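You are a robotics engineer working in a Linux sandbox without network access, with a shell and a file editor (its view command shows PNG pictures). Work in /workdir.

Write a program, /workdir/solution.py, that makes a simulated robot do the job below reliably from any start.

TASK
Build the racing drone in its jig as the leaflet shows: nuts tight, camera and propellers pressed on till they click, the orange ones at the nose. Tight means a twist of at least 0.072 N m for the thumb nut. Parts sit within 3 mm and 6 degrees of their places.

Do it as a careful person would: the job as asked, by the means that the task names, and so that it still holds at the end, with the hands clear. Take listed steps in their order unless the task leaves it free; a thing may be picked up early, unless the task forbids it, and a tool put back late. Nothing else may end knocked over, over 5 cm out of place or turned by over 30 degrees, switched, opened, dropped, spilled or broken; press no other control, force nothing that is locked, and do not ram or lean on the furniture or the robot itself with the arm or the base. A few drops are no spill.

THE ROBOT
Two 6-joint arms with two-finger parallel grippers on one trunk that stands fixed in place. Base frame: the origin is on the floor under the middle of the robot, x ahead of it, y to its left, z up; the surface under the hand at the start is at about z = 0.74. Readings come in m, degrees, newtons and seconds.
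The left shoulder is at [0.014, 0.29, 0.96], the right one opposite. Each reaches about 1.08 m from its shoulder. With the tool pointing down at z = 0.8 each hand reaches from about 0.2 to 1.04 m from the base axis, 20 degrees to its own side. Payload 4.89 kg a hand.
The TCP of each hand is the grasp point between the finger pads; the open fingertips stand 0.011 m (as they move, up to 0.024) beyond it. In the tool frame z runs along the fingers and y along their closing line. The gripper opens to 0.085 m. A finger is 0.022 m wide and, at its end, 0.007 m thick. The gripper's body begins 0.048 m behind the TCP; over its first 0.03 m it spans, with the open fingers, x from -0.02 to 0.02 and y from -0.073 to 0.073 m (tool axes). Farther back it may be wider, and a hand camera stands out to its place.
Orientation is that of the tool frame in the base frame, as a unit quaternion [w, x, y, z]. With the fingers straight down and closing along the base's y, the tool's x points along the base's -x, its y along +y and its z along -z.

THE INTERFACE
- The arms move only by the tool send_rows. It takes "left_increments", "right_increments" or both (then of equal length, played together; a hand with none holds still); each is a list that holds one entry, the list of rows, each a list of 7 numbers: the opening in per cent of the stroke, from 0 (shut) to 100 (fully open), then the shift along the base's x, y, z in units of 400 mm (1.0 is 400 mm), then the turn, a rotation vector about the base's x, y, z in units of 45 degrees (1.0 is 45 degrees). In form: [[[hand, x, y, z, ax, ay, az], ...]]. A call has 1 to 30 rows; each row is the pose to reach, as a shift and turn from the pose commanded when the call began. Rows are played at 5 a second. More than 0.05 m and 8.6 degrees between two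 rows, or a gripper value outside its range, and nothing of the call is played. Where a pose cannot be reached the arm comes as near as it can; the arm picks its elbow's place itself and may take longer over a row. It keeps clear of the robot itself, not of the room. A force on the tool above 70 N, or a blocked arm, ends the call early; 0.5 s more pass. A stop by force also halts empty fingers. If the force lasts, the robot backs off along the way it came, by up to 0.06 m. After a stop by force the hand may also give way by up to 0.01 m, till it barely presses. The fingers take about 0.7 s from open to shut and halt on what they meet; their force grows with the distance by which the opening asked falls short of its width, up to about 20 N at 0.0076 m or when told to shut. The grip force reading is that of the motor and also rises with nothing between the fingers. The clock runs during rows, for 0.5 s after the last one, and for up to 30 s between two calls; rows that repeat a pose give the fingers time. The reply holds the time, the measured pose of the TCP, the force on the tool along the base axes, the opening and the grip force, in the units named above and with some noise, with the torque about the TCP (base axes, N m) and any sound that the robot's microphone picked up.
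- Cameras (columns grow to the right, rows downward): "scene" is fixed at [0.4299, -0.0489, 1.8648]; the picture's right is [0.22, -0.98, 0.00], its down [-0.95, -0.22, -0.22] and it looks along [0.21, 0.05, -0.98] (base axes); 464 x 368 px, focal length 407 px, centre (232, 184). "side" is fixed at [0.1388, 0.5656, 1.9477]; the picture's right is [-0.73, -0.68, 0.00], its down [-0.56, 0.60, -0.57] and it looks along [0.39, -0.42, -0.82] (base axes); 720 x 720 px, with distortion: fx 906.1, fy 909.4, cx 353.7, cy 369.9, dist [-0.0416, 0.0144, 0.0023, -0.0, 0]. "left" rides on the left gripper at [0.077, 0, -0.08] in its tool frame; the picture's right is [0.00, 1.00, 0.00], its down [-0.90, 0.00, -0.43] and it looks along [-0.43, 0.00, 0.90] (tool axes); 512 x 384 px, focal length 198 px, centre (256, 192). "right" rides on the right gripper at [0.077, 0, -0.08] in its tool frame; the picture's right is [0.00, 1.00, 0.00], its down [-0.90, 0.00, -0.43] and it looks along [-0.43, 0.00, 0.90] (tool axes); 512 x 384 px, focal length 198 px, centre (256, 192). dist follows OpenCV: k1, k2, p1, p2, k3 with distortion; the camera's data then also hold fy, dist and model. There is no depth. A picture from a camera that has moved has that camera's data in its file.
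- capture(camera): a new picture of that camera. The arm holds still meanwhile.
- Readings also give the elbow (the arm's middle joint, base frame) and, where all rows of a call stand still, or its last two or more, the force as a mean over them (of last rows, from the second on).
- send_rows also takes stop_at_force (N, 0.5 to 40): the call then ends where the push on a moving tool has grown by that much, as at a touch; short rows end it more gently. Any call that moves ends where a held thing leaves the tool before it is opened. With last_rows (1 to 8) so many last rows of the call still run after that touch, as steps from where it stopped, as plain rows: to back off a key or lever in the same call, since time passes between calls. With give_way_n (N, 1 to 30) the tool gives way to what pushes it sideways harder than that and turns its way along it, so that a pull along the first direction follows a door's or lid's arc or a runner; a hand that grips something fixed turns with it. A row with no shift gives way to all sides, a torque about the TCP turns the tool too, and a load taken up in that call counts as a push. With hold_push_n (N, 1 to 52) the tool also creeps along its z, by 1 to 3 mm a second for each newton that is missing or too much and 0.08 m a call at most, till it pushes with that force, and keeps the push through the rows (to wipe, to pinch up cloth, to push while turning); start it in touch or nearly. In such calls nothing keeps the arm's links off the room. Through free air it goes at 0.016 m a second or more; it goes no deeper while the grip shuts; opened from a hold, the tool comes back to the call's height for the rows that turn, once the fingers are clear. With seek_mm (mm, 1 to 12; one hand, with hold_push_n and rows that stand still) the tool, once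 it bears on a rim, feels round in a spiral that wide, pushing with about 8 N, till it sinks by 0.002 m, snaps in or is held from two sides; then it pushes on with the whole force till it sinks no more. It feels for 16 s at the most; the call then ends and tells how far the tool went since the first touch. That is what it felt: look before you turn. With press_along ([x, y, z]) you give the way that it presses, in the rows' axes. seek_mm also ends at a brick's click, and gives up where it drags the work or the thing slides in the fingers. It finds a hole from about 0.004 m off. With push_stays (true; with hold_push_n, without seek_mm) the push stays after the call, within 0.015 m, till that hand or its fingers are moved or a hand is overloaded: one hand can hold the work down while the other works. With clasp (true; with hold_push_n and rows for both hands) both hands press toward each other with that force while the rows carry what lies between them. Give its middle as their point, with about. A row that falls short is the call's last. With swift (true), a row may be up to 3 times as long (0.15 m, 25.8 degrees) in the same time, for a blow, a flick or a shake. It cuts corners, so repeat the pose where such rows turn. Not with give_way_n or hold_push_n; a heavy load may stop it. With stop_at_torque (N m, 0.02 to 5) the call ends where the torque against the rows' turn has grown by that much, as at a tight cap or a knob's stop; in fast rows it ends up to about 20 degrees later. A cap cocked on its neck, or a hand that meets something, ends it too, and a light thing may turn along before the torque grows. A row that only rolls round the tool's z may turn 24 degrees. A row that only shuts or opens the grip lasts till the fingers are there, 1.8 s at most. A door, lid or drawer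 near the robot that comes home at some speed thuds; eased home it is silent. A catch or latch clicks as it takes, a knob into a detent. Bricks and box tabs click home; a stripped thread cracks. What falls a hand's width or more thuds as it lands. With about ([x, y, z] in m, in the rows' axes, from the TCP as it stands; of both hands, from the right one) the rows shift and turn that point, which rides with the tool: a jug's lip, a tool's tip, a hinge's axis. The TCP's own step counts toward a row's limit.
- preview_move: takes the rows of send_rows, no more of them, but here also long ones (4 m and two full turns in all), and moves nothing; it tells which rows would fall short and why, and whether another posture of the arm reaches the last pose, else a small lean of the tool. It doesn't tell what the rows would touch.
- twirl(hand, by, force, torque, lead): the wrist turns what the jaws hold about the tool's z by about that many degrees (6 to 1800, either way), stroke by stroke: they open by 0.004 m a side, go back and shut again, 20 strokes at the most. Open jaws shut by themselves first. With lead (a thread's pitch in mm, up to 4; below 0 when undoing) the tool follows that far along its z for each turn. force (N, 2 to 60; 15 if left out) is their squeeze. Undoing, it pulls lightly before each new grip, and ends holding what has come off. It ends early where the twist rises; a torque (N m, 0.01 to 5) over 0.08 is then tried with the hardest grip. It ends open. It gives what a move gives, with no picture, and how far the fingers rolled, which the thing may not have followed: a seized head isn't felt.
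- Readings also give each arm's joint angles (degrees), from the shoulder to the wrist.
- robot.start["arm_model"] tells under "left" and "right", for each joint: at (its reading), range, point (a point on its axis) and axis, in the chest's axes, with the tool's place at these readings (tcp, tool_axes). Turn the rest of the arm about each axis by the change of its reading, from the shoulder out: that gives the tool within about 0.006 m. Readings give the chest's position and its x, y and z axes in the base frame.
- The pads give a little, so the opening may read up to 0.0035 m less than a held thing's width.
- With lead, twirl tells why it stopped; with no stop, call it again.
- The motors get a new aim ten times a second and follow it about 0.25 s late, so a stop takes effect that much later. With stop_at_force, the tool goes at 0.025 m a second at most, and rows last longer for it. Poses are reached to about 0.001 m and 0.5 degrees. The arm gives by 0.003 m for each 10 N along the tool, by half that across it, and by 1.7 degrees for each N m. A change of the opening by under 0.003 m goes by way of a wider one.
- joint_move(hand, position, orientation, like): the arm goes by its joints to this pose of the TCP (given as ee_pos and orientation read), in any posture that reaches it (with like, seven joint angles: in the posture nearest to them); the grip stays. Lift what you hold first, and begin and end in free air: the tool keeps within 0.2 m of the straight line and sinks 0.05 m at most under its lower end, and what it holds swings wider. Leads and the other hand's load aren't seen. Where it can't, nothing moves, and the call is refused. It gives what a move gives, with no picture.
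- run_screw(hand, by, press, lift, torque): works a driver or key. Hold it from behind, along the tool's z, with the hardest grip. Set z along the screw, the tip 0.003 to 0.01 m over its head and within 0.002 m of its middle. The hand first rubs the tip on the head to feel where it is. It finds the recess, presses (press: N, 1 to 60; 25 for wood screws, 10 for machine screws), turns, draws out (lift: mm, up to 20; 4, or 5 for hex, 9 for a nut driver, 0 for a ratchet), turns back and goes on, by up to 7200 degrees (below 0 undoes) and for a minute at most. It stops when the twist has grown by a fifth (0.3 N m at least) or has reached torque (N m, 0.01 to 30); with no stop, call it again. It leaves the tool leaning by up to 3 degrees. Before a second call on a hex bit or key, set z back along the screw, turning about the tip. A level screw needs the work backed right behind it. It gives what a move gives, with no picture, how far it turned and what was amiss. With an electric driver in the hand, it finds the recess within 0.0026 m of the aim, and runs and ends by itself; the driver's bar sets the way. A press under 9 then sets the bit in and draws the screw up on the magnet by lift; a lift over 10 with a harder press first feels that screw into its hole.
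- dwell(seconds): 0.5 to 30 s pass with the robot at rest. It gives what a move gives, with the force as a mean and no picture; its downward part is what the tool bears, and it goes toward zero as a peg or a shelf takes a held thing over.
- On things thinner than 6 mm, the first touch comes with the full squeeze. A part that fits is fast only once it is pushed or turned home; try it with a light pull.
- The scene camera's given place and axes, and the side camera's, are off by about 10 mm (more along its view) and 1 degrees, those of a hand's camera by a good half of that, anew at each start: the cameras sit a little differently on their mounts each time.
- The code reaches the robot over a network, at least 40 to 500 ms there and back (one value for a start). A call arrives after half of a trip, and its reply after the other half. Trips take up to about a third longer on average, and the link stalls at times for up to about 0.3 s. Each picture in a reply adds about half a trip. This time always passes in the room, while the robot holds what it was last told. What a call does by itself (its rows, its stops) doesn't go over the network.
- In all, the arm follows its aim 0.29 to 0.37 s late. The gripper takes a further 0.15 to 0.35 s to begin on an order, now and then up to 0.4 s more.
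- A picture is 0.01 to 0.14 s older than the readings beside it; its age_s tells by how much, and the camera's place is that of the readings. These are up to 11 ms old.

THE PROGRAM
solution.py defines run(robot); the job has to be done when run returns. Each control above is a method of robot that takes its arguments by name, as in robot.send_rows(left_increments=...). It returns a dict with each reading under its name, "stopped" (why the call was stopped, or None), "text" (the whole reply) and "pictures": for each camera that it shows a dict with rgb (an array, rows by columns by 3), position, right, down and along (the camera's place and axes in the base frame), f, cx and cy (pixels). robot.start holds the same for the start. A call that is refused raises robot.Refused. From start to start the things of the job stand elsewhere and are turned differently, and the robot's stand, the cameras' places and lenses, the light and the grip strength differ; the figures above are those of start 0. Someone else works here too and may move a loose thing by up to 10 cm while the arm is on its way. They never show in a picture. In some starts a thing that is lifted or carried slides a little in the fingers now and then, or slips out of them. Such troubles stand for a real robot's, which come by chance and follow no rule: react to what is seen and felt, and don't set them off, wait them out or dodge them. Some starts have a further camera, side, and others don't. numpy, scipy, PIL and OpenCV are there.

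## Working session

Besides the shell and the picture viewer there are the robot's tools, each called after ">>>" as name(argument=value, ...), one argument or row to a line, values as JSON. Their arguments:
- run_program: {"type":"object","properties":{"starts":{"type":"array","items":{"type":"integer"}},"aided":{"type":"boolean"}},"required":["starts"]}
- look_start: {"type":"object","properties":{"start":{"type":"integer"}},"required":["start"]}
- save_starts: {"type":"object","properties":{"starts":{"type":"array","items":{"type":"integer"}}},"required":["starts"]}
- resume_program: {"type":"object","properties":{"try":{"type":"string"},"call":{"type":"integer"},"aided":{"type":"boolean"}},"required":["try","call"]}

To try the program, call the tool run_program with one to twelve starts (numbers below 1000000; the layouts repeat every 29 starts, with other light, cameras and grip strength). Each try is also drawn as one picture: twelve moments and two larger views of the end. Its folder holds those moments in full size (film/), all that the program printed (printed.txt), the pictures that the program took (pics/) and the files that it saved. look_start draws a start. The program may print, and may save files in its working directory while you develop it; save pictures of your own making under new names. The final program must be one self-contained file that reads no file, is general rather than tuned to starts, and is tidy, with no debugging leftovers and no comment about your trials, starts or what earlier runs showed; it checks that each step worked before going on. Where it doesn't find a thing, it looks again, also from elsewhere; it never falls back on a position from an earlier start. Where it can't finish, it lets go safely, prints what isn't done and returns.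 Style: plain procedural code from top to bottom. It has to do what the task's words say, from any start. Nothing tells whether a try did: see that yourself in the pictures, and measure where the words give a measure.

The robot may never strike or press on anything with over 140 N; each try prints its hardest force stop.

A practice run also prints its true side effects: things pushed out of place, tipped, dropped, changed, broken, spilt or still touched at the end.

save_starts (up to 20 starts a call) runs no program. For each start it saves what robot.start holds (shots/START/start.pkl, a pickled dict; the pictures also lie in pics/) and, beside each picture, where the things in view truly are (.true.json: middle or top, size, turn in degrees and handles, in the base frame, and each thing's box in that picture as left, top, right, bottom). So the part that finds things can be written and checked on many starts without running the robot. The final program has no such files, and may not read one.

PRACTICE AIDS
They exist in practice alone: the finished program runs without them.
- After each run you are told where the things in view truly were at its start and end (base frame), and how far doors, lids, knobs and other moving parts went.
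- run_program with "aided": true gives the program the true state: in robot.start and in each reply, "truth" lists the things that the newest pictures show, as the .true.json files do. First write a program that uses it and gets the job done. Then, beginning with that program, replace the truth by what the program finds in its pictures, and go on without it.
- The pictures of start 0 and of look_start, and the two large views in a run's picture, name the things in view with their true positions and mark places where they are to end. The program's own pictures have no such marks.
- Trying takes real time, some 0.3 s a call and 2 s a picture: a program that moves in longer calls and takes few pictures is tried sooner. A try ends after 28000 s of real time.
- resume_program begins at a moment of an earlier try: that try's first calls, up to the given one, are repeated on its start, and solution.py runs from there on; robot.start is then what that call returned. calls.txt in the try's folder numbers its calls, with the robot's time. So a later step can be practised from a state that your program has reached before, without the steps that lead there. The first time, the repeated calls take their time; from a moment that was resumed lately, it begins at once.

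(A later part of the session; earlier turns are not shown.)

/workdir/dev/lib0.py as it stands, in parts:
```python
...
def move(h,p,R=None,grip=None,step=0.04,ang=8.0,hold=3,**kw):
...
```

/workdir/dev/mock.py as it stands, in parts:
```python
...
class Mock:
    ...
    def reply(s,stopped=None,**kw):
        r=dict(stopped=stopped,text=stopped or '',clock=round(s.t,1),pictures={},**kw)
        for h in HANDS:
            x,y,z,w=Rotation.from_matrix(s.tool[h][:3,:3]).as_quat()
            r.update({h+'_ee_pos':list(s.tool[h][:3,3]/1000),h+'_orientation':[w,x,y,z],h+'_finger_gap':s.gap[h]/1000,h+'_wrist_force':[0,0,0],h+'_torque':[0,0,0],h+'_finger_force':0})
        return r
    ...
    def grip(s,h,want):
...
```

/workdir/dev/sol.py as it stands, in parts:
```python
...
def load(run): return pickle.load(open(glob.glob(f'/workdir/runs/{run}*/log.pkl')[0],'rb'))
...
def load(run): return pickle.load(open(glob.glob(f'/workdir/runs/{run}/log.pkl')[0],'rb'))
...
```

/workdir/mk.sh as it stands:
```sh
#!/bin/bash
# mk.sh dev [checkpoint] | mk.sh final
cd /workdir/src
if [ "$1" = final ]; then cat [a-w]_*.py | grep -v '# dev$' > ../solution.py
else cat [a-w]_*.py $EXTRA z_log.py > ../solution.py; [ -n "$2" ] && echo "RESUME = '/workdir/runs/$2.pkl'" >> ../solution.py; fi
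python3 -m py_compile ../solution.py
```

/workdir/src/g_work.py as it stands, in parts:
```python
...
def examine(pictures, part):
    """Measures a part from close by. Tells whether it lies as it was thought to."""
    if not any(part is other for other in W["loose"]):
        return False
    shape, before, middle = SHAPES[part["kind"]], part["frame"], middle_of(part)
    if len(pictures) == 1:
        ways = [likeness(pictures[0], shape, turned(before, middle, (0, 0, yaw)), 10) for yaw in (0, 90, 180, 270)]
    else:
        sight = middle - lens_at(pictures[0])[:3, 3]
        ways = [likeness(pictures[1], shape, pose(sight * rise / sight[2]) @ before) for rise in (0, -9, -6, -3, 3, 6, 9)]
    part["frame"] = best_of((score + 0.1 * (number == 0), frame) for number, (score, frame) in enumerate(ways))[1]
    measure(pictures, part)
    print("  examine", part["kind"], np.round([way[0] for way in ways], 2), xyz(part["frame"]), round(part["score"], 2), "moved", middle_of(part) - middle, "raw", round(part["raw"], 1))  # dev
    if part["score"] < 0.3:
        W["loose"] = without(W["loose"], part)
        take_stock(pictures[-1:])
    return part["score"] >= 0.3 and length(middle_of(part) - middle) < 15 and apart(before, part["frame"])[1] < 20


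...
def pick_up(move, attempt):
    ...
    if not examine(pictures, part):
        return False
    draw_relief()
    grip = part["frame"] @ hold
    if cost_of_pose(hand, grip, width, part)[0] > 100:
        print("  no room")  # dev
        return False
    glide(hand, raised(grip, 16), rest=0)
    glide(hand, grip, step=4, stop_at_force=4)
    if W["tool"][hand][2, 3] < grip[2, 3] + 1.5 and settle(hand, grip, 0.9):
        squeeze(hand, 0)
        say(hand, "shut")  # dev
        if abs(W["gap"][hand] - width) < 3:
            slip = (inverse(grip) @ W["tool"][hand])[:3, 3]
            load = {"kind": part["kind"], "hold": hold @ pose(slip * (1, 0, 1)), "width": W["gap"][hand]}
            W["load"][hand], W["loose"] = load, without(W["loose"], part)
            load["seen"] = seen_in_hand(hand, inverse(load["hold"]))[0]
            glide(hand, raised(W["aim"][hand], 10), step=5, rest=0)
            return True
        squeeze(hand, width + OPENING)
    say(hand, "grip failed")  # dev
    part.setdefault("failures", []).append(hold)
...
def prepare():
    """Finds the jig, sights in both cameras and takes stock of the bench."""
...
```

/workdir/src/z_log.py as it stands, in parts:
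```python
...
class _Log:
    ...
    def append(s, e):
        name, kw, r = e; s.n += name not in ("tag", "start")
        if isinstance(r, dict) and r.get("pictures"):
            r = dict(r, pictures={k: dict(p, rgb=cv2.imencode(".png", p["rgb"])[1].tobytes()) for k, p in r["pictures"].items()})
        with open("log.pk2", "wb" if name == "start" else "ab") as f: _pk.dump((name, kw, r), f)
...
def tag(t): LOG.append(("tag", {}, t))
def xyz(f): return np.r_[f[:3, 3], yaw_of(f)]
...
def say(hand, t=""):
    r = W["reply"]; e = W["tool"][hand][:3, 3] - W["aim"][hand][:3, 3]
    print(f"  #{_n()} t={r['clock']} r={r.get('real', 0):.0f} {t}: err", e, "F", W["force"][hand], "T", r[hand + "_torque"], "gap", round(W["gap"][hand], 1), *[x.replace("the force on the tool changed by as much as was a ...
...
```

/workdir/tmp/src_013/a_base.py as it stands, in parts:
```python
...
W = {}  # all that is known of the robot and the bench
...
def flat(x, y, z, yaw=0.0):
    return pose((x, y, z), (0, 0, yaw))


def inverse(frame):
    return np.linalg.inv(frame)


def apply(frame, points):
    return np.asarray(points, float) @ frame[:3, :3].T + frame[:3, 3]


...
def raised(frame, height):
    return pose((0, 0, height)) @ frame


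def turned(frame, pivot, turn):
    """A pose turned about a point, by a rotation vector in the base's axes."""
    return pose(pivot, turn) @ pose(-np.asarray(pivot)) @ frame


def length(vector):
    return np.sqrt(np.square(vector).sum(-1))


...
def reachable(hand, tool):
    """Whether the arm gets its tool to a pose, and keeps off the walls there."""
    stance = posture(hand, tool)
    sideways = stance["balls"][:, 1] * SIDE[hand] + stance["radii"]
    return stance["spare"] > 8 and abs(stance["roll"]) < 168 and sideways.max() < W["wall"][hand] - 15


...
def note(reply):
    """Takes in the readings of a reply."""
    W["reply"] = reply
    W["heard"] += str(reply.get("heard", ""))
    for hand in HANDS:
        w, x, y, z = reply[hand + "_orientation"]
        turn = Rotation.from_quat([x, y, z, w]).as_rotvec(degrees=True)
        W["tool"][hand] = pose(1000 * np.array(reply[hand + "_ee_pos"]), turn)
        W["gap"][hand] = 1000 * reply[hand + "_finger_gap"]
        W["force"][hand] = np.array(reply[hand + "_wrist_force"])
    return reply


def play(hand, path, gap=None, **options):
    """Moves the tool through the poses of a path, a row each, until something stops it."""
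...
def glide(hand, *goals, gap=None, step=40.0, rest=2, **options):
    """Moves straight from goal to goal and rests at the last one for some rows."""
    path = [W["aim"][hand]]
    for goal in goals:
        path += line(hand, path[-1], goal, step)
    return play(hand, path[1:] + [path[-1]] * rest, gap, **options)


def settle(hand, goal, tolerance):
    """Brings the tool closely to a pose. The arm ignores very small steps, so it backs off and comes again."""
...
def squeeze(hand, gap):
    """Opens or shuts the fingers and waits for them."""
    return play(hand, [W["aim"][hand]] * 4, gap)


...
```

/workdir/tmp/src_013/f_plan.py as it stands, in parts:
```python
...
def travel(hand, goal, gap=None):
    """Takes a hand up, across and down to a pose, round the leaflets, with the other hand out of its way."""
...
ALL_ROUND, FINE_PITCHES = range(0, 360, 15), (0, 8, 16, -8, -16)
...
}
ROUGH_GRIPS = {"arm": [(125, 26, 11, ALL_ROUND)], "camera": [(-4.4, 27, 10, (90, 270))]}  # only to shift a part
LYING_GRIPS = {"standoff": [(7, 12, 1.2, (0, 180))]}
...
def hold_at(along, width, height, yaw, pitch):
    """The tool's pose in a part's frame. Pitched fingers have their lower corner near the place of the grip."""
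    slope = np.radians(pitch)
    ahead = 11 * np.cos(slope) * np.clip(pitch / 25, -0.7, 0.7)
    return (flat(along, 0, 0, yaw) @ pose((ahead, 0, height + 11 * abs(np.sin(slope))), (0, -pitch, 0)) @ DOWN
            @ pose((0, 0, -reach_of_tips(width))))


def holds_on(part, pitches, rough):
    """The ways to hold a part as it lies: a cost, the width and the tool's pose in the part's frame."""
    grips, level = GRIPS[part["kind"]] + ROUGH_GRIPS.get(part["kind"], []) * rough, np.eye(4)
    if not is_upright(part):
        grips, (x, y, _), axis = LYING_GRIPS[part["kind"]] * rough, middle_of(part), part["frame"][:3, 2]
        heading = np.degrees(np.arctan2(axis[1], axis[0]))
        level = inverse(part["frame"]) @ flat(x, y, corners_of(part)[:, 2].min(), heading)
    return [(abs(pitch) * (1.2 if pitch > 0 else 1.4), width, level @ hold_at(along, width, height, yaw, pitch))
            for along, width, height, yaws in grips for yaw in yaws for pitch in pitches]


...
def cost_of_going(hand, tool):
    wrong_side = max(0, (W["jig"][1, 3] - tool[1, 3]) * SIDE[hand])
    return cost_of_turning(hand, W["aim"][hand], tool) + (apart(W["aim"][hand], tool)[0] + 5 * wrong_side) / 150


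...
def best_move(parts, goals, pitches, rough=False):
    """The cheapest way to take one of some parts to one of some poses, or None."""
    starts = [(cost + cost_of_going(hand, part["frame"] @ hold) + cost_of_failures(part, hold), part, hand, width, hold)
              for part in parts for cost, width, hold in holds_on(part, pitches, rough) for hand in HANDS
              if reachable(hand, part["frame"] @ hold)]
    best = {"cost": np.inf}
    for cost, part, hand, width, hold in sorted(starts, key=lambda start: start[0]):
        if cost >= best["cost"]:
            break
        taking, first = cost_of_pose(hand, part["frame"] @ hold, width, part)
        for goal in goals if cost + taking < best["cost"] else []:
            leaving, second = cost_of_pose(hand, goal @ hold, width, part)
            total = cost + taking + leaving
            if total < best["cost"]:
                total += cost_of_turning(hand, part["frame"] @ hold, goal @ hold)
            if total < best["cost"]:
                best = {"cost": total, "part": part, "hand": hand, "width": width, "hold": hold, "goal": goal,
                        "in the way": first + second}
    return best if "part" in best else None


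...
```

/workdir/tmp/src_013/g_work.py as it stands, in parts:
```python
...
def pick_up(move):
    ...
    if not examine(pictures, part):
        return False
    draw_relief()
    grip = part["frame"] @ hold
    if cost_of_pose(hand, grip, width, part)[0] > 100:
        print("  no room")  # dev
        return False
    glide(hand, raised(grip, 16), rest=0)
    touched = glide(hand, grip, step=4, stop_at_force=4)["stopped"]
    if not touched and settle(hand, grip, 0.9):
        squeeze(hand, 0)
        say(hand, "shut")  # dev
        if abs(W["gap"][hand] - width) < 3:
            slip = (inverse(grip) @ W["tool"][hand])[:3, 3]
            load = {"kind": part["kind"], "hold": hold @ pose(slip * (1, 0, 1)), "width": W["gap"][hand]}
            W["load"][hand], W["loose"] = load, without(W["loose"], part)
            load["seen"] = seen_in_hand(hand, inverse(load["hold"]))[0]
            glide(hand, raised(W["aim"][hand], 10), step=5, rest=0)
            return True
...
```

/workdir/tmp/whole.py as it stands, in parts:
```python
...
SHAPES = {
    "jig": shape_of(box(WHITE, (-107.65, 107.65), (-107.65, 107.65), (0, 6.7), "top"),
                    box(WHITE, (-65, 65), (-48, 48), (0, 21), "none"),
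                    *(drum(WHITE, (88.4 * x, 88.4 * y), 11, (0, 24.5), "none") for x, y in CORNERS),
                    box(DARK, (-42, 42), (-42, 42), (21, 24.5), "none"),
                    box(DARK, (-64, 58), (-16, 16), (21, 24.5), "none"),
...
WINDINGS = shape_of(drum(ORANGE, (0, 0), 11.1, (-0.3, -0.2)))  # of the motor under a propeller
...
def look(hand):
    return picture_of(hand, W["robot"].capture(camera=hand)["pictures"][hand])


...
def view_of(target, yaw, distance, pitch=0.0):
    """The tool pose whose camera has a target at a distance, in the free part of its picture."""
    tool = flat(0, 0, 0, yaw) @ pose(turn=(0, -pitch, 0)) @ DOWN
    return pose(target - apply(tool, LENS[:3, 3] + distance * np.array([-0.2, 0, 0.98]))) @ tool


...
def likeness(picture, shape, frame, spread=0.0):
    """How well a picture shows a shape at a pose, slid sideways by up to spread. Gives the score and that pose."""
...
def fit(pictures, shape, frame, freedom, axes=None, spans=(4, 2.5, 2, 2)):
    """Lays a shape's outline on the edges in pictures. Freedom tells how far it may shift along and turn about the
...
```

```bash
cd /workdir; cp -r src tmp/src_014; python - <<'E'
import re
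def sub(f,a,b):
    s=open(f).read(); assert s.count(a)==1,(f,a,s.count(a)); open(f,'w').write(s.replace(a,b))
sub('src/a_base.py','''        W["force"][hand] = np.array(reply[hand + "_wrist_force"])
    return reply
''','''        W["force"][hand] = np.array(reply[hand + "_wrist_force"])
    if reply.get("stopped"):
        W["aim"] = dict(W["tool"])
    return reply
''')
sub('src/a_base.py','"""Takes in the readings of a reply."""','"""Takes in the readings of a reply. After a stop, both arms go on from where they are."""')
sub('src/g_work.py','''    glide(hand, grip, step=4, stop_at_force=4)
    if W["tool"][hand][2, 3] < grip[2, 3] + 1.5 and settle(hand, grip, 0.9):
''','''    touched = glide(hand, grip, step=4, stop_at_force=4)["stopped"]
    if not (touched and W["tool"][hand][2, 3] > grip[2, 3] + 1.5) and settle(hand, grip, 0.9):
''')
sub('src/g_work.py','''        if abs(W["gap"][hand] - width) < 3:
            slip''','''        if (0.55 * width if move["rough"] else width - 3) < W["gap"][hand] < width + 3:
            slip''')
sub('src/g_work.py','''        ways = [likeness(pictures[0], shape, turned(before, middle, (0, 0, yaw)), 10) for yaw in (0, 90, 180, 270)]
''','''        ways = [likeness(pictures[0], shape, turned(before, middle, (0, 0, yaw)), 10) for yaw in ALL_ROUND]
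''')
sub('src/g_work.py','np.round([way[0] for way in ways], 2), xyz','np.round([ways[0][0], max(way[0] for way in ways)], 2), xyz')
sub('src/f_plan.py','''"camera": [(-4.4, 27, 10, (90, 270))]}''','''"camera": [(-3, 30, 10, ALL_ROUND)]}''')
sub('src/f_plan.py','''    return [(abs(pitch) * (1.2 if pitch > 0 else 1.4), width, level @ hold_at(along, width, height, yaw, pitch))
            for along, width, height, yaws in grips for yaw in yaws for pitch in pitches]''','''    return [(abs(pitch) * (1.2 if pitch > 0 else 1.4) + 15 * number * rough, width,
             level @ hold_at(along, width, height, yaw, pitch))
            for number, (along, width, height, yaws) in enumerate(grips) for yaw in yaws for pitch in pitches]''')
sub('src/f_plan.py','''                        "in the way": first + second}''','''                        "rough": rough, "in the way": first + second}''')
E
ls runs/014_start18/*.pkl | tr '\n' ' '; grep -n -B1 -A3 "CHECKPOINT.*built 16" runs/014_start18/out.txt | cut -c1-200
cat > src/x7.py <<'E'


def motors():
    tag("motors")
    hand = "right"
    travel(hand, view_of(apply(W["jig"], (0, 0, 50)), 0, 230, 8), 85)
    p = look(hand); o = []
    for yaw in (45, 135, -135, -45):
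        seat = W["jig"] @ flat(0, 0, 0, yaw) @ flat(125, 0, 49.8)
        f, _, met = fit([p], WINDINGS, seat, (3, 3, 0, 0, 0, 0), spans=(8, 6, 4, 3, 2, 2))
        o.append(f"{yaw}: {(inverse(seat) @ f)[:2, 3]} {met:.1f}")
    f, _, met = fit([p], SHAPES["top plate"], W["jig"] @ flat(0, 0, 60.5), (3, 3, 0, 0, 0, 3))
    g, _, met = fit([p], SHAPES["jig"], W["jig"], (3, 3, 0, 0, 0, 3))
    print("motors", *o, "top", xyz(inverse(W["jig"]) @ f), "jig", xyz(inverse(W["jig"]) @ g))


def build():
    prepare()
    hand = "right"
    motors()
    for yaw in (45, 135, -135, -45):
        arm = W["jig"] @ flat(0, 0, 24.7, yaw)
        tools = [arm @ hold_at(125, 26, 12, y, 0) for y in (0, 180)]
        tool = min((t for t in tools if reachable(hand, t)), key=lambda t: cost_of_going(hand, t))
        travel(hand, raised(tool, 20), 46)
        glide(hand, tool, step=4, stop_at_force=4); settle(hand, tool, 0.5); say(hand, f"at {yaw}")
        for gap in (38, 34.5, 31, 27.5, 24):
            r = play(hand, [W["aim"][hand]] * 6, gap)
            print(gap, round(W["gap"][hand], 1), "F", np.array(r[hand + "_mean force"]) @ arm[:3, :3], "off", (W["tool"][hand][:3, 3] - tool[:3, 3]) @ arm[:3, :3], "T", r[hand + "_torque"])
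            if length(np.array(r[hand + "_mean force"])) > 9: break
        squeeze(hand, 46); glide(hand, raised(tool, 30))
        motors()
    return []
E
EXTRA=x7.py ./mk.sh dev 014_start18/ck491; ls runs/014_start18/ck491.pkl
```

```text
runs/014_start18/ck106.pkl runs/014_start18/ck130.pkl runs/014_start18/ck149.pkl runs/014_start18/ck175.pkl runs/014_start18/ck191.pkl runs/014_start18/ck212.pkl runs/014_start18/ck234.pkl runs/014_start18/ck256.pkl runs/014_start18/ck279.pkl runs/014_start18/ck313.pkl runs/014_start18/ck337.pkl runs/014_start18/ck369.pkl runs/014_start18/ck401.pkl runs/014_start18/ck447.pkl runs/014_start18/ck48.pkl runs/014_start18/ck491.pkl runs/014_start18/ck513.pkl runs/014_start18/ck537.pkl runs/014_start18/ck565.pkl runs/014_start18/ck82.pkl 226-  seated [0.91 1.46 0.   0.12] 0.59 0.82
227:CHECKPOINT 491 built 16 cpu 44
228-  motor [-4.36  4.67] 0.83
229-MOVE teal propeller right final 4 [ 702.73 -207.41  740.     89.85] tool [-90.15  -0.     0.  ] -> [751.13 112.86 789.8   44.79] [-135.21   -0.      0.  ]
230-  examine teal propeller [ 1.   -0.47  1.   -0.47] [ 702.64 -207.36  740.     89.86] 0.99 moved [-0.09  0.06  0.  ] raw 0.0
runs/014_start18/ck491.pkl
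```

>>> resume_program(
  try="014_start18",
  call=491,
)

```text
start 18: the program ran to its end; ended at 1294 s after 68 calls; force stops 0; side effects: qd frame was pushed out of place; picture: runs/015_start18/film.png
truly, at the start (base frame, m): motor arm middle [0.527, 0.185, 0.757], turned 133.0 degrees; motor arm middle [0.656, 0.432, 0.757], turned 29.0 degrees; motor arm middle [0.767, 0.457, 0.757], turned -105.0 degrees; motor arm middle [0.8, 0.246, 0.757], turned -93.0 degrees; speed controller middle [0.489, 0.042, 0.744], turned 43.0 degrees; flight controller middle [0.515, 0.372, 0.744], turned -9.0 degrees; standoff middle [0.847, -0.318, 0.755], turned 59.0 degrees; standoff middle [0.836, -0.076, 0.755], turned -127.0 degrees; standoff middle [0.765, -0.47, 0.755], turned 66.0 degrees; standoff middle [0.707, -0.06, 0.763], turned -55.0 degrees; top plate middle [0.488, -0.404, 0.745], turned 148.0 degrees; push-on propeller middle [0.49, -0.121, 0.748], turned -107.0 degrees; push-on propeller middle [0.703, -0.207, 0.748], turned -90.0 degrees; push-on propeller middle [0.582, -0.215, 0.748], turned 52.0 degrees; push-on propeller middle [0.75, -0.172, 0.748], turned -86.0 degrees; thumb nut middle [0.656, -0.291, 0.745], turned -67.0 degrees
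truly, at the end (base frame, m): motor arm middle [0.675, 0.13, 0.765], turned 42.0 degrees; motor arm middle [0.697, 0.145, 0.786], turned 29.0 degrees; motor arm middle [0.767, 0.457, 0.757], turned -105.0 degrees; motor arm middle [0.8, 0.246, 0.757], turned -93.0 degrees; speed controller middle [0.489, 0.042, 0.744], turned 43.0 degrees; flight controller middle [0.632, 0.109, 0.771], turned -17.0 degrees; standoff middle [0.588, 0.09, 0.776], turned 148.0 degrees; standoff middle [0.652, 0.069, 0.788], turned -55.0 degrees; standoff middle [0.673, 0.135, 0.787], turned 90.0 degrees; standoff middle [0.523, -0.023, 0.755], turned -50.0 degrees; top plate middle [0.645, 0.135, 0.785], turned -169.0 degrees; push-on propeller middle [0.49, -0.121, 0.748], turned -107.0 degrees; push-on propeller middle [0.703, -0.207, 0.748], turned -90.0 degrees; push-on propeller middle [0.582, -0.215, 0.748], turned 52.0 degrees; push-on propeller middle [0.75, -0.172, 0.748], turned -86.0 degrees; thumb nut middle [0.656, -0.291, 0.745], turned -67.0 degrees
MB 135 real 133 cpu 5 The drone is built.
```

```bash
cd /workdir; python - <<'E'
s=open('src/x7.py').read()
s=s.replace('''def build():
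    prepare()
    hand = "right"
    motors()
''','''_install = install
def install(kind, seats):
    if 11 <= len(W["built"]) <= 16: motors()
    if len(W["built"]) == 16:
        vise()
        return False
    return _install(kind, seats)


def vise():
    hand = "right"
''').replace("        motors()\n    return []\n","        motors()\n")
open('src/x7.py','w').write(s)
E
EXTRA=x7.py ./mk.sh dev; timeout 200 python dev/mock.py 14 | tail -3; tail -32 tmp/m/out.txt | cut -c1-200 | head -12
```

```text
MB 192 real 59 cpu 58 KeyError: 'right_mean force'

14 sim time 804 269
  load False [ 0.51  0.02 -0.47] [-0.   -0.33 -0.  ] 1.0 px 0.19
  load True [ 0.26  0.01 -0.34] [ 0.   -0.19  0.01] 1.0 px 0.05
  #366 t=725.0 r=0 settled: err [ 0. -0.  0.] F [0 0 0] T [0, 0, 0] gap 14.9 
  #367 t=727.8 r=0 touch -0.0 side [ 0. -0.]: err [0. 0. 0.] F [0 0 0] T [0, 0, 0] gap 14.9 force
  #370 t=736.4 r=0 stroke [700.64 -13.76 831.47]: err [0. 0. 0.] F [0 0 0] T [0, 0, 0] gap 14.7 
  #371 t=743.2 r=0 stroke [700.64 -13.76 831.47]: err [0. 0. 0.] F [0 0 0] T [0, 0, 0] gap 14.9 
  #372 t=750.0 r=0 stroke [700.64 -13.76 831.47]: err [0. 0. 0.] F [0 0 0] T [0, 0, 0] gap 14.9 
  #373 t=756.8 r=0 stroke [700.64 -13.76 831.47]: err [0. 0. 0.] F [0 0 0] T [0, 0, 0] gap 14.8 
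  #374 t=763.6 r=0 stroke [700.64 -13.76 831.47]: err [0. 0. 0.] F [0 0 0] T [0, 0, 0] gap 14.6 
  #375 t=770.4 r=0 stroke [700.64 -13.76 831.47]: err [0. 0. 0.] F [0 0 0] T [0, 0, 0] gap 14.8 
  #376 t=776.6 r=0 stroke [700.64 -13.76 831.47]: err [0. 0. 0.] F [0 0 0] T [0, 0, 0] gap 14.9 the torque grew
  #377 t=789.6 r=0 twirl 0.8: err [0. 0. 0.] F [0 0 0] T [0, 0, 0] gap 22.0 the twist at the wrist rose to the torque asked for
```

```bash
cd /workdir; python - <<'E'
import pickle
f=open('runs/014_start52/log.pk2','rb'); K=set()
while True:
    try: e=pickle.load(f)
    except EOFError: break
    if isinstance(e[2],dict): K|=set(e[2])
print(sorted(K))
E
```

```text
['arm_model', 'chest axes', 'chest position', 'clock', "left joints allow a turn about the tool's z of", 'left_ee_pos', 'left_elbow', 'left_finger_force', 'left_finger_gap', 'left_joint angles', 'left_mean force', 'left_orientation', 'left_torque', 'left_wrist_force', 'pictures', 'real', "right joints allow a turn about the tool's z of", 'right_ee_pos', 'right_elbow', 'right_finger_force', 'right_finger_gap', 'right_joint angles', 'right_mean force', 'right_orientation', 'right_torque', 'right_wrist_force', 'stopped', 'stopped in row 11 (right hand)', 'stopped in row 17 (left hand)', 'stopped in row 19 (left hand)', 'stopped in row 5 (left hand)', 'stopped in row 6 (left hand)', 'stopped in row 8 (left hand)', 'taken', 'text']
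```

>>> run_program(
  starts=[47,72,81,51],
)

```text
start 47: the program ran to its end; ended at 1444 s after 569 calls; force stops 0; side effects: none; picture: runs/016_start47/film.png
truly, at the start (base frame, m): motor arm middle [0.527, 0.185, 0.757], turned 133.0 degrees; motor arm middle [0.656, 0.432, 0.757], turned 29.0 degrees; motor arm middle [0.767, 0.457, 0.757], turned -105.0 degrees; motor arm middle [0.8, 0.246, 0.757], turned -93.0 degrees; speed controller middle [0.489, 0.042, 0.744], turned 43.0 degrees; flight controller middle [0.515, 0.372, 0.744], turned -9.0 degrees; standoff middle [0.847, -0.318, 0.755], turned 59.0 degrees; standoff middle [0.836, -0.076, 0.755], turned -127.0 degrees; standoff middle [0.765, -0.47, 0.755], turned 66.0 degrees; standoff middle [0.707, -0.06, 0.763], turned -55.0 degrees; top plate middle [0.488, -0.404, 0.745], turned 148.0 degrees; push-on propeller middle [0.49, -0.121, 0.748], turned -107.0 degrees; push-on propeller middle [0.703, -0.207, 0.748], turned -90.0 degrees; push-on propeller middle [0.582, -0.215, 0.748], turned 52.0 degrees; push-on propeller middle [0.75, -0.172, 0.748], turned -86.0 degrees; thumb nut middle [0.656, -0.291, 0.745], turned -67.0 degrees
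truly, at the end (base frame, m): motor arm middle [0.722, 0.075, 0.782], turned 46.0 degrees; motor arm middle [0.722, -0.035, 0.782], turned -44.0 degrees; motor arm middle [0.613, 0.075, 0.782], turned 135.0 degrees; motor arm middle [0.611, -0.033, 0.782], turned -137.0 degrees; speed controller middle [0.677, 0.02, 0.776], turned -91.0 degrees; flight controller middle [0.667, 0.02, 0.785], turned -91.0 degrees; standoff middle [0.633, 0.054, 0.786], turned 60.0 degrees; standoff middle [0.632, -0.013, 0.786], turned -120.0 degrees; standoff middle [0.701, -0.015, 0.786], turned 50.0 degrees; standoff middle [0.701, 0.053, 0.786], turned -55.0 degrees; top plate middle [0.667, 0.019, 0.806], turned 89.0 degrees; push-on propeller middle [0.49, -0.121, 0.748], turned -107.0 degrees; push-on propeller middle [0.703, -0.207, 0.748], turned -90.0 degrees; push-on propeller middle [0.582, -0.215, 0.748], turned 52.0 degrees; push-on propeller middle [0.75, -0.172, 0.748], turned -86.0 degrees; thumb nut middle [0.702, 0.053, 0.809], turned -75.0 degrees
MB 193 real 2393 cpu 69 Not done: teal propeller, teal propeller, orange propeller, orange propeller

start 72: the program ran to its end; ended at 1086 s after 472 calls; force stops 0; side effects: none; picture: runs/016_start72/film.png
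truly, at the start (base frame, m): motor arm middle [0.652, 0.241, 0.757], turned -27.0 degrees; motor arm middle [0.371, 0.129, 0.757], turned -13.0 degrees; motor arm middle [0.74, 0.425, 0.757], turned -177.0 degrees; motor arm middle [0.796, 0.177, 0.757], turned 88.0 degrees; speed controller middle [0.878, 0.388, 0.744], turned 139.0 degrees; flight controller middle [0.534, 0.342, 0.744], turned -107.0 degrees; standoff middle [0.533, -0.281, 0.755], turned -175.0 degrees; standoff middle [0.707, -0.064, 0.763], turned 28.0 degrees; standoff middle [0.602, -0.308, 0.755], turned -82.0 degrees; standoff middle [0.71, -0.11, 0.755], turned -160.0 degrees; top plate middle [0.482, -0.155, 0.745], turned 162.0 degrees; push-on propeller middle [0.603, -0.178, 0.748], turned -83.0 degrees; push-on propeller middle [0.704, -0.23, 0.748], turned -85.0 degrees; push-on propeller middle [0.653, -0.172, 0.748], turned -99.0 degrees; push-on propeller middle [0.752, -0.225, 0.748], turned -95.0 degrees; thumb nut middle [0.864, -0.234, 0.745], turned -97.0 degrees
truly, at the end (base frame, m): motor arm middle [0.614, 0.075, 0.782], turned 134.0 degrees; motor arm middle [0.721, -0.035, 0.782], turned -44.0 degrees; motor arm middle [0.611, -0.033, 0.782], turned -137.0 degrees; motor arm middle [0.723, 0.072, 0.782], turned 43.0 degrees; speed controller middle [0.677, 0.02, 0.776], turned -92.0 degrees; flight controller middle [0.667, 0.02, 0.785], turned -92.0 degrees; standoff middle [0.634, 0.055, 0.786], turned -170.0 degrees; standoff middle [0.702, 0.053, 0.786], turned 31.0 degrees; standoff middle [0.701, -0.015, 0.786], turned -76.0 degrees; standoff middle [0.633, -0.014, 0.786], turned -157.0 degrees; top plate middle [0.667, 0.019, 0.806], turned 89.0 degrees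; push-on propeller middle [0.603, -0.178, 0.748], turned -83.0 degrees; push-on propeller middle [0.704, -0.23, 0.748], turned -85.0 degrees; push-on propeller middle [0.653, -0.172, 0.748], turned -99.0 degrees; push-on propeller middle [0.752, -0.225, 0.748], turned -95.0 degrees; thumb nut middle [0.7, -0.015, 0.809], turned -160.0 degrees
MB 191 real 2199 cpu 63 Not done: teal propeller, teal propeller, orange propeller, orange propeller

start 81: the program ran to its end; ended at 1242 s after 560 calls; force stops 0; side effects: none; picture: runs/016_start81/film.png
truly, at the start (base frame, m): motor arm middle [0.557, 0.153, 0.757], turned 24.0 degrees; motor arm middle [0.602, 0.269, 0.757], turned -9.0 degrees; motor arm middle [0.882, 0.367, 0.757], turned 163.0 degrees; motor arm middle [0.906, 0.215, 0.757], turned -75.0 degrees; speed controller middle [0.617, 0.352, 0.744], turned 65.0 degrees; flight controller middle [0.745, 0.176, 0.744], turned -109.0 degrees; standoff middle [0.69, -0.391, 0.755], turned 70.0 degrees; standoff middle [0.826, -0.324, 0.746], turned -85.0 degrees; standoff middle [0.611, -0.361, 0.755], turned -97.0 degrees; standoff middle [0.806, -0.051, 0.763], turned 122.0 degrees; top plate middle [0.763, -0.328, 0.745], turned -88.0 degrees; push-on propeller middle [0.652, -0.181, 0.748], turned -79.0 degrees; push-on propeller middle [0.791, -0.194, 0.748], turned -88.0 degrees; push-on propeller middle [0.716, -0.188, 0.748], turned -76.0 degrees; push-on propeller middle [0.852, -0.185, 0.748], turned 85.0 degrees; thumb nut middle [0.867, -0.309, 0.745], turned 77.0 degrees
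truly, at the end (base frame, m): motor arm middle [0.82, 0.075, 0.782], turned 46.0 degrees; motor arm middle [0.823, -0.033, 0.782], turned -42.0 degrees; motor arm middle [0.712, 0.073, 0.782], turned 136.0 degrees; motor arm middle [0.713, -0.035, 0.782], turned -134.0 degrees; speed controller middle [0.777, 0.02, 0.776], turned -90.0 degrees; flight controller middle [0.767, 0.02, 0.785], turned -90.0 degrees; standoff middle [0.734, -0.015, 0.786], turned 68.0 degrees; standoff middle [0.802, -0.014, 0.786], turned -20.0 degrees; standoff middle [0.732, 0.053, 0.786], turned -91.0 degrees; standoff middle [0.8, 0.054, 0.786], turned 130.0 degrees; top plate middle [0.767, 0.019, 0.806], turned -89.0 degrees; push-on propeller middle [0.591, -0.228, 0.748], turned -76.0 degrees; push-on propeller middle [0.791, -0.194, 0.748], turned -88.0 degrees; push-on propeller middle [0.716, -0.188, 0.748], turned -76.0 degrees; push-on propeller middle [0.852, -0.185, 0.748], turned 85.0 degrees; thumb nut middle [0.8, 0.054, 0.809], turned 65.0 degrees
Traceback (most recent call last):
  File "solution.py", line 1457, in install
    vise()
    ~~~~^^
  File "solution.py", line 1467, in vise
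    tool = min((t for t in tools if reachable(hand, t)), key=lambda t: cost_of_going(hand, t))
ValueError: min() iterable argument is empty
MB 191 real 2417 cpu 65 ValueError: min() iterable argument is empty

start 51: the program ran to its end; ended at 1252 s after 503 calls; force stops 0; side effects: none; picture: runs/016_start51/film.png
truly, at the start (base frame, m): motor arm middle [0.619, 0.384, 0.757], turned -33.0 degrees; motor arm middle [0.801, 0.462, 0.757], turned -177.0 degrees; motor arm middle [0.616, 0.254, 0.757], turned 64.0 degrees; motor arm middle [0.895, 0.365, 0.757], turned -130.0 degrees; speed controller middle [0.473, 0.049, 0.744], turned -4.0 degrees; flight controller middle [0.818, 0.189, 0.744], turned -168.0 degrees; standoff middle [0.659, -0.38, 0.755], turned -96.0 degrees; standoff middle [0.825, -0.425, 0.755], turned 86.0 degrees; standoff middle [0.847, -0.019, 0.755], turned -93.0 degrees; standoff middle [0.844, -0.072, 0.755], turned 26.0 degrees; top plate middle [0.463, -0.291, 0.745], turned 52.0 degrees; push-on propeller middle [0.576, -0.219, 0.748], turned 91.0 degrees; push-on propeller middle [0.691, -0.213, 0.748], turned -83.0 degrees; push-on propeller middle [0.648, -0.198, 0.748], turned -89.0 degrees; push-on propeller middle [0.75, -0.177, 0.748], turned -100.0 degrees; thumb nut middle [0.613, -0.241, 0.745], turned 123.0 degrees
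truly, at the end (base frame, m): motor arm middle [0.722, -0.035, 0.782], turned -44.0 degrees; motor arm middle [0.613, 0.075, 0.782], turned 135.0 degrees; motor arm middle [0.721, 0.075, 0.782], turned 46.0 degrees; motor arm middle [0.612, -0.035, 0.782], turned -136.0 degrees; speed controller middle [0.678, 0.019, 0.776], turned -91.0 degrees; flight controller middle [0.668, 0.019, 0.785], turned -91.0 degrees; standoff middle [0.701, 0.054, 0.786], turned -91.0 degrees; standoff middle [0.701, -0.015, 0.786], turned 82.0 degrees; standoff middle [0.633, -0.015, 0.786], turned -90.0 degrees; standoff middle [0.634, 0.054, 0.786], turned 20.0 degrees; top plate middle [0.667, 0.019, 0.806], turned 89.0 degrees; push-on propeller middle [0.576, -0.219, 0.748], turned 91.0 degrees; push-on propeller middle [0.691, -0.213, 0.748], turned -83.0 degrees; push-on propeller middle [0.648, -0.198, 0.748], turned -89.0 degrees; push-on propeller middle [0.75, -0.177, 0.748], turned -100.0 degrees; thumb nut middle [0.701, 0.053, 0.809], turned 106.0 degrees
MB 192 real 2282 cpu 56 Not done: teal propeller, teal propeller, orange propeller, orange propeller
```

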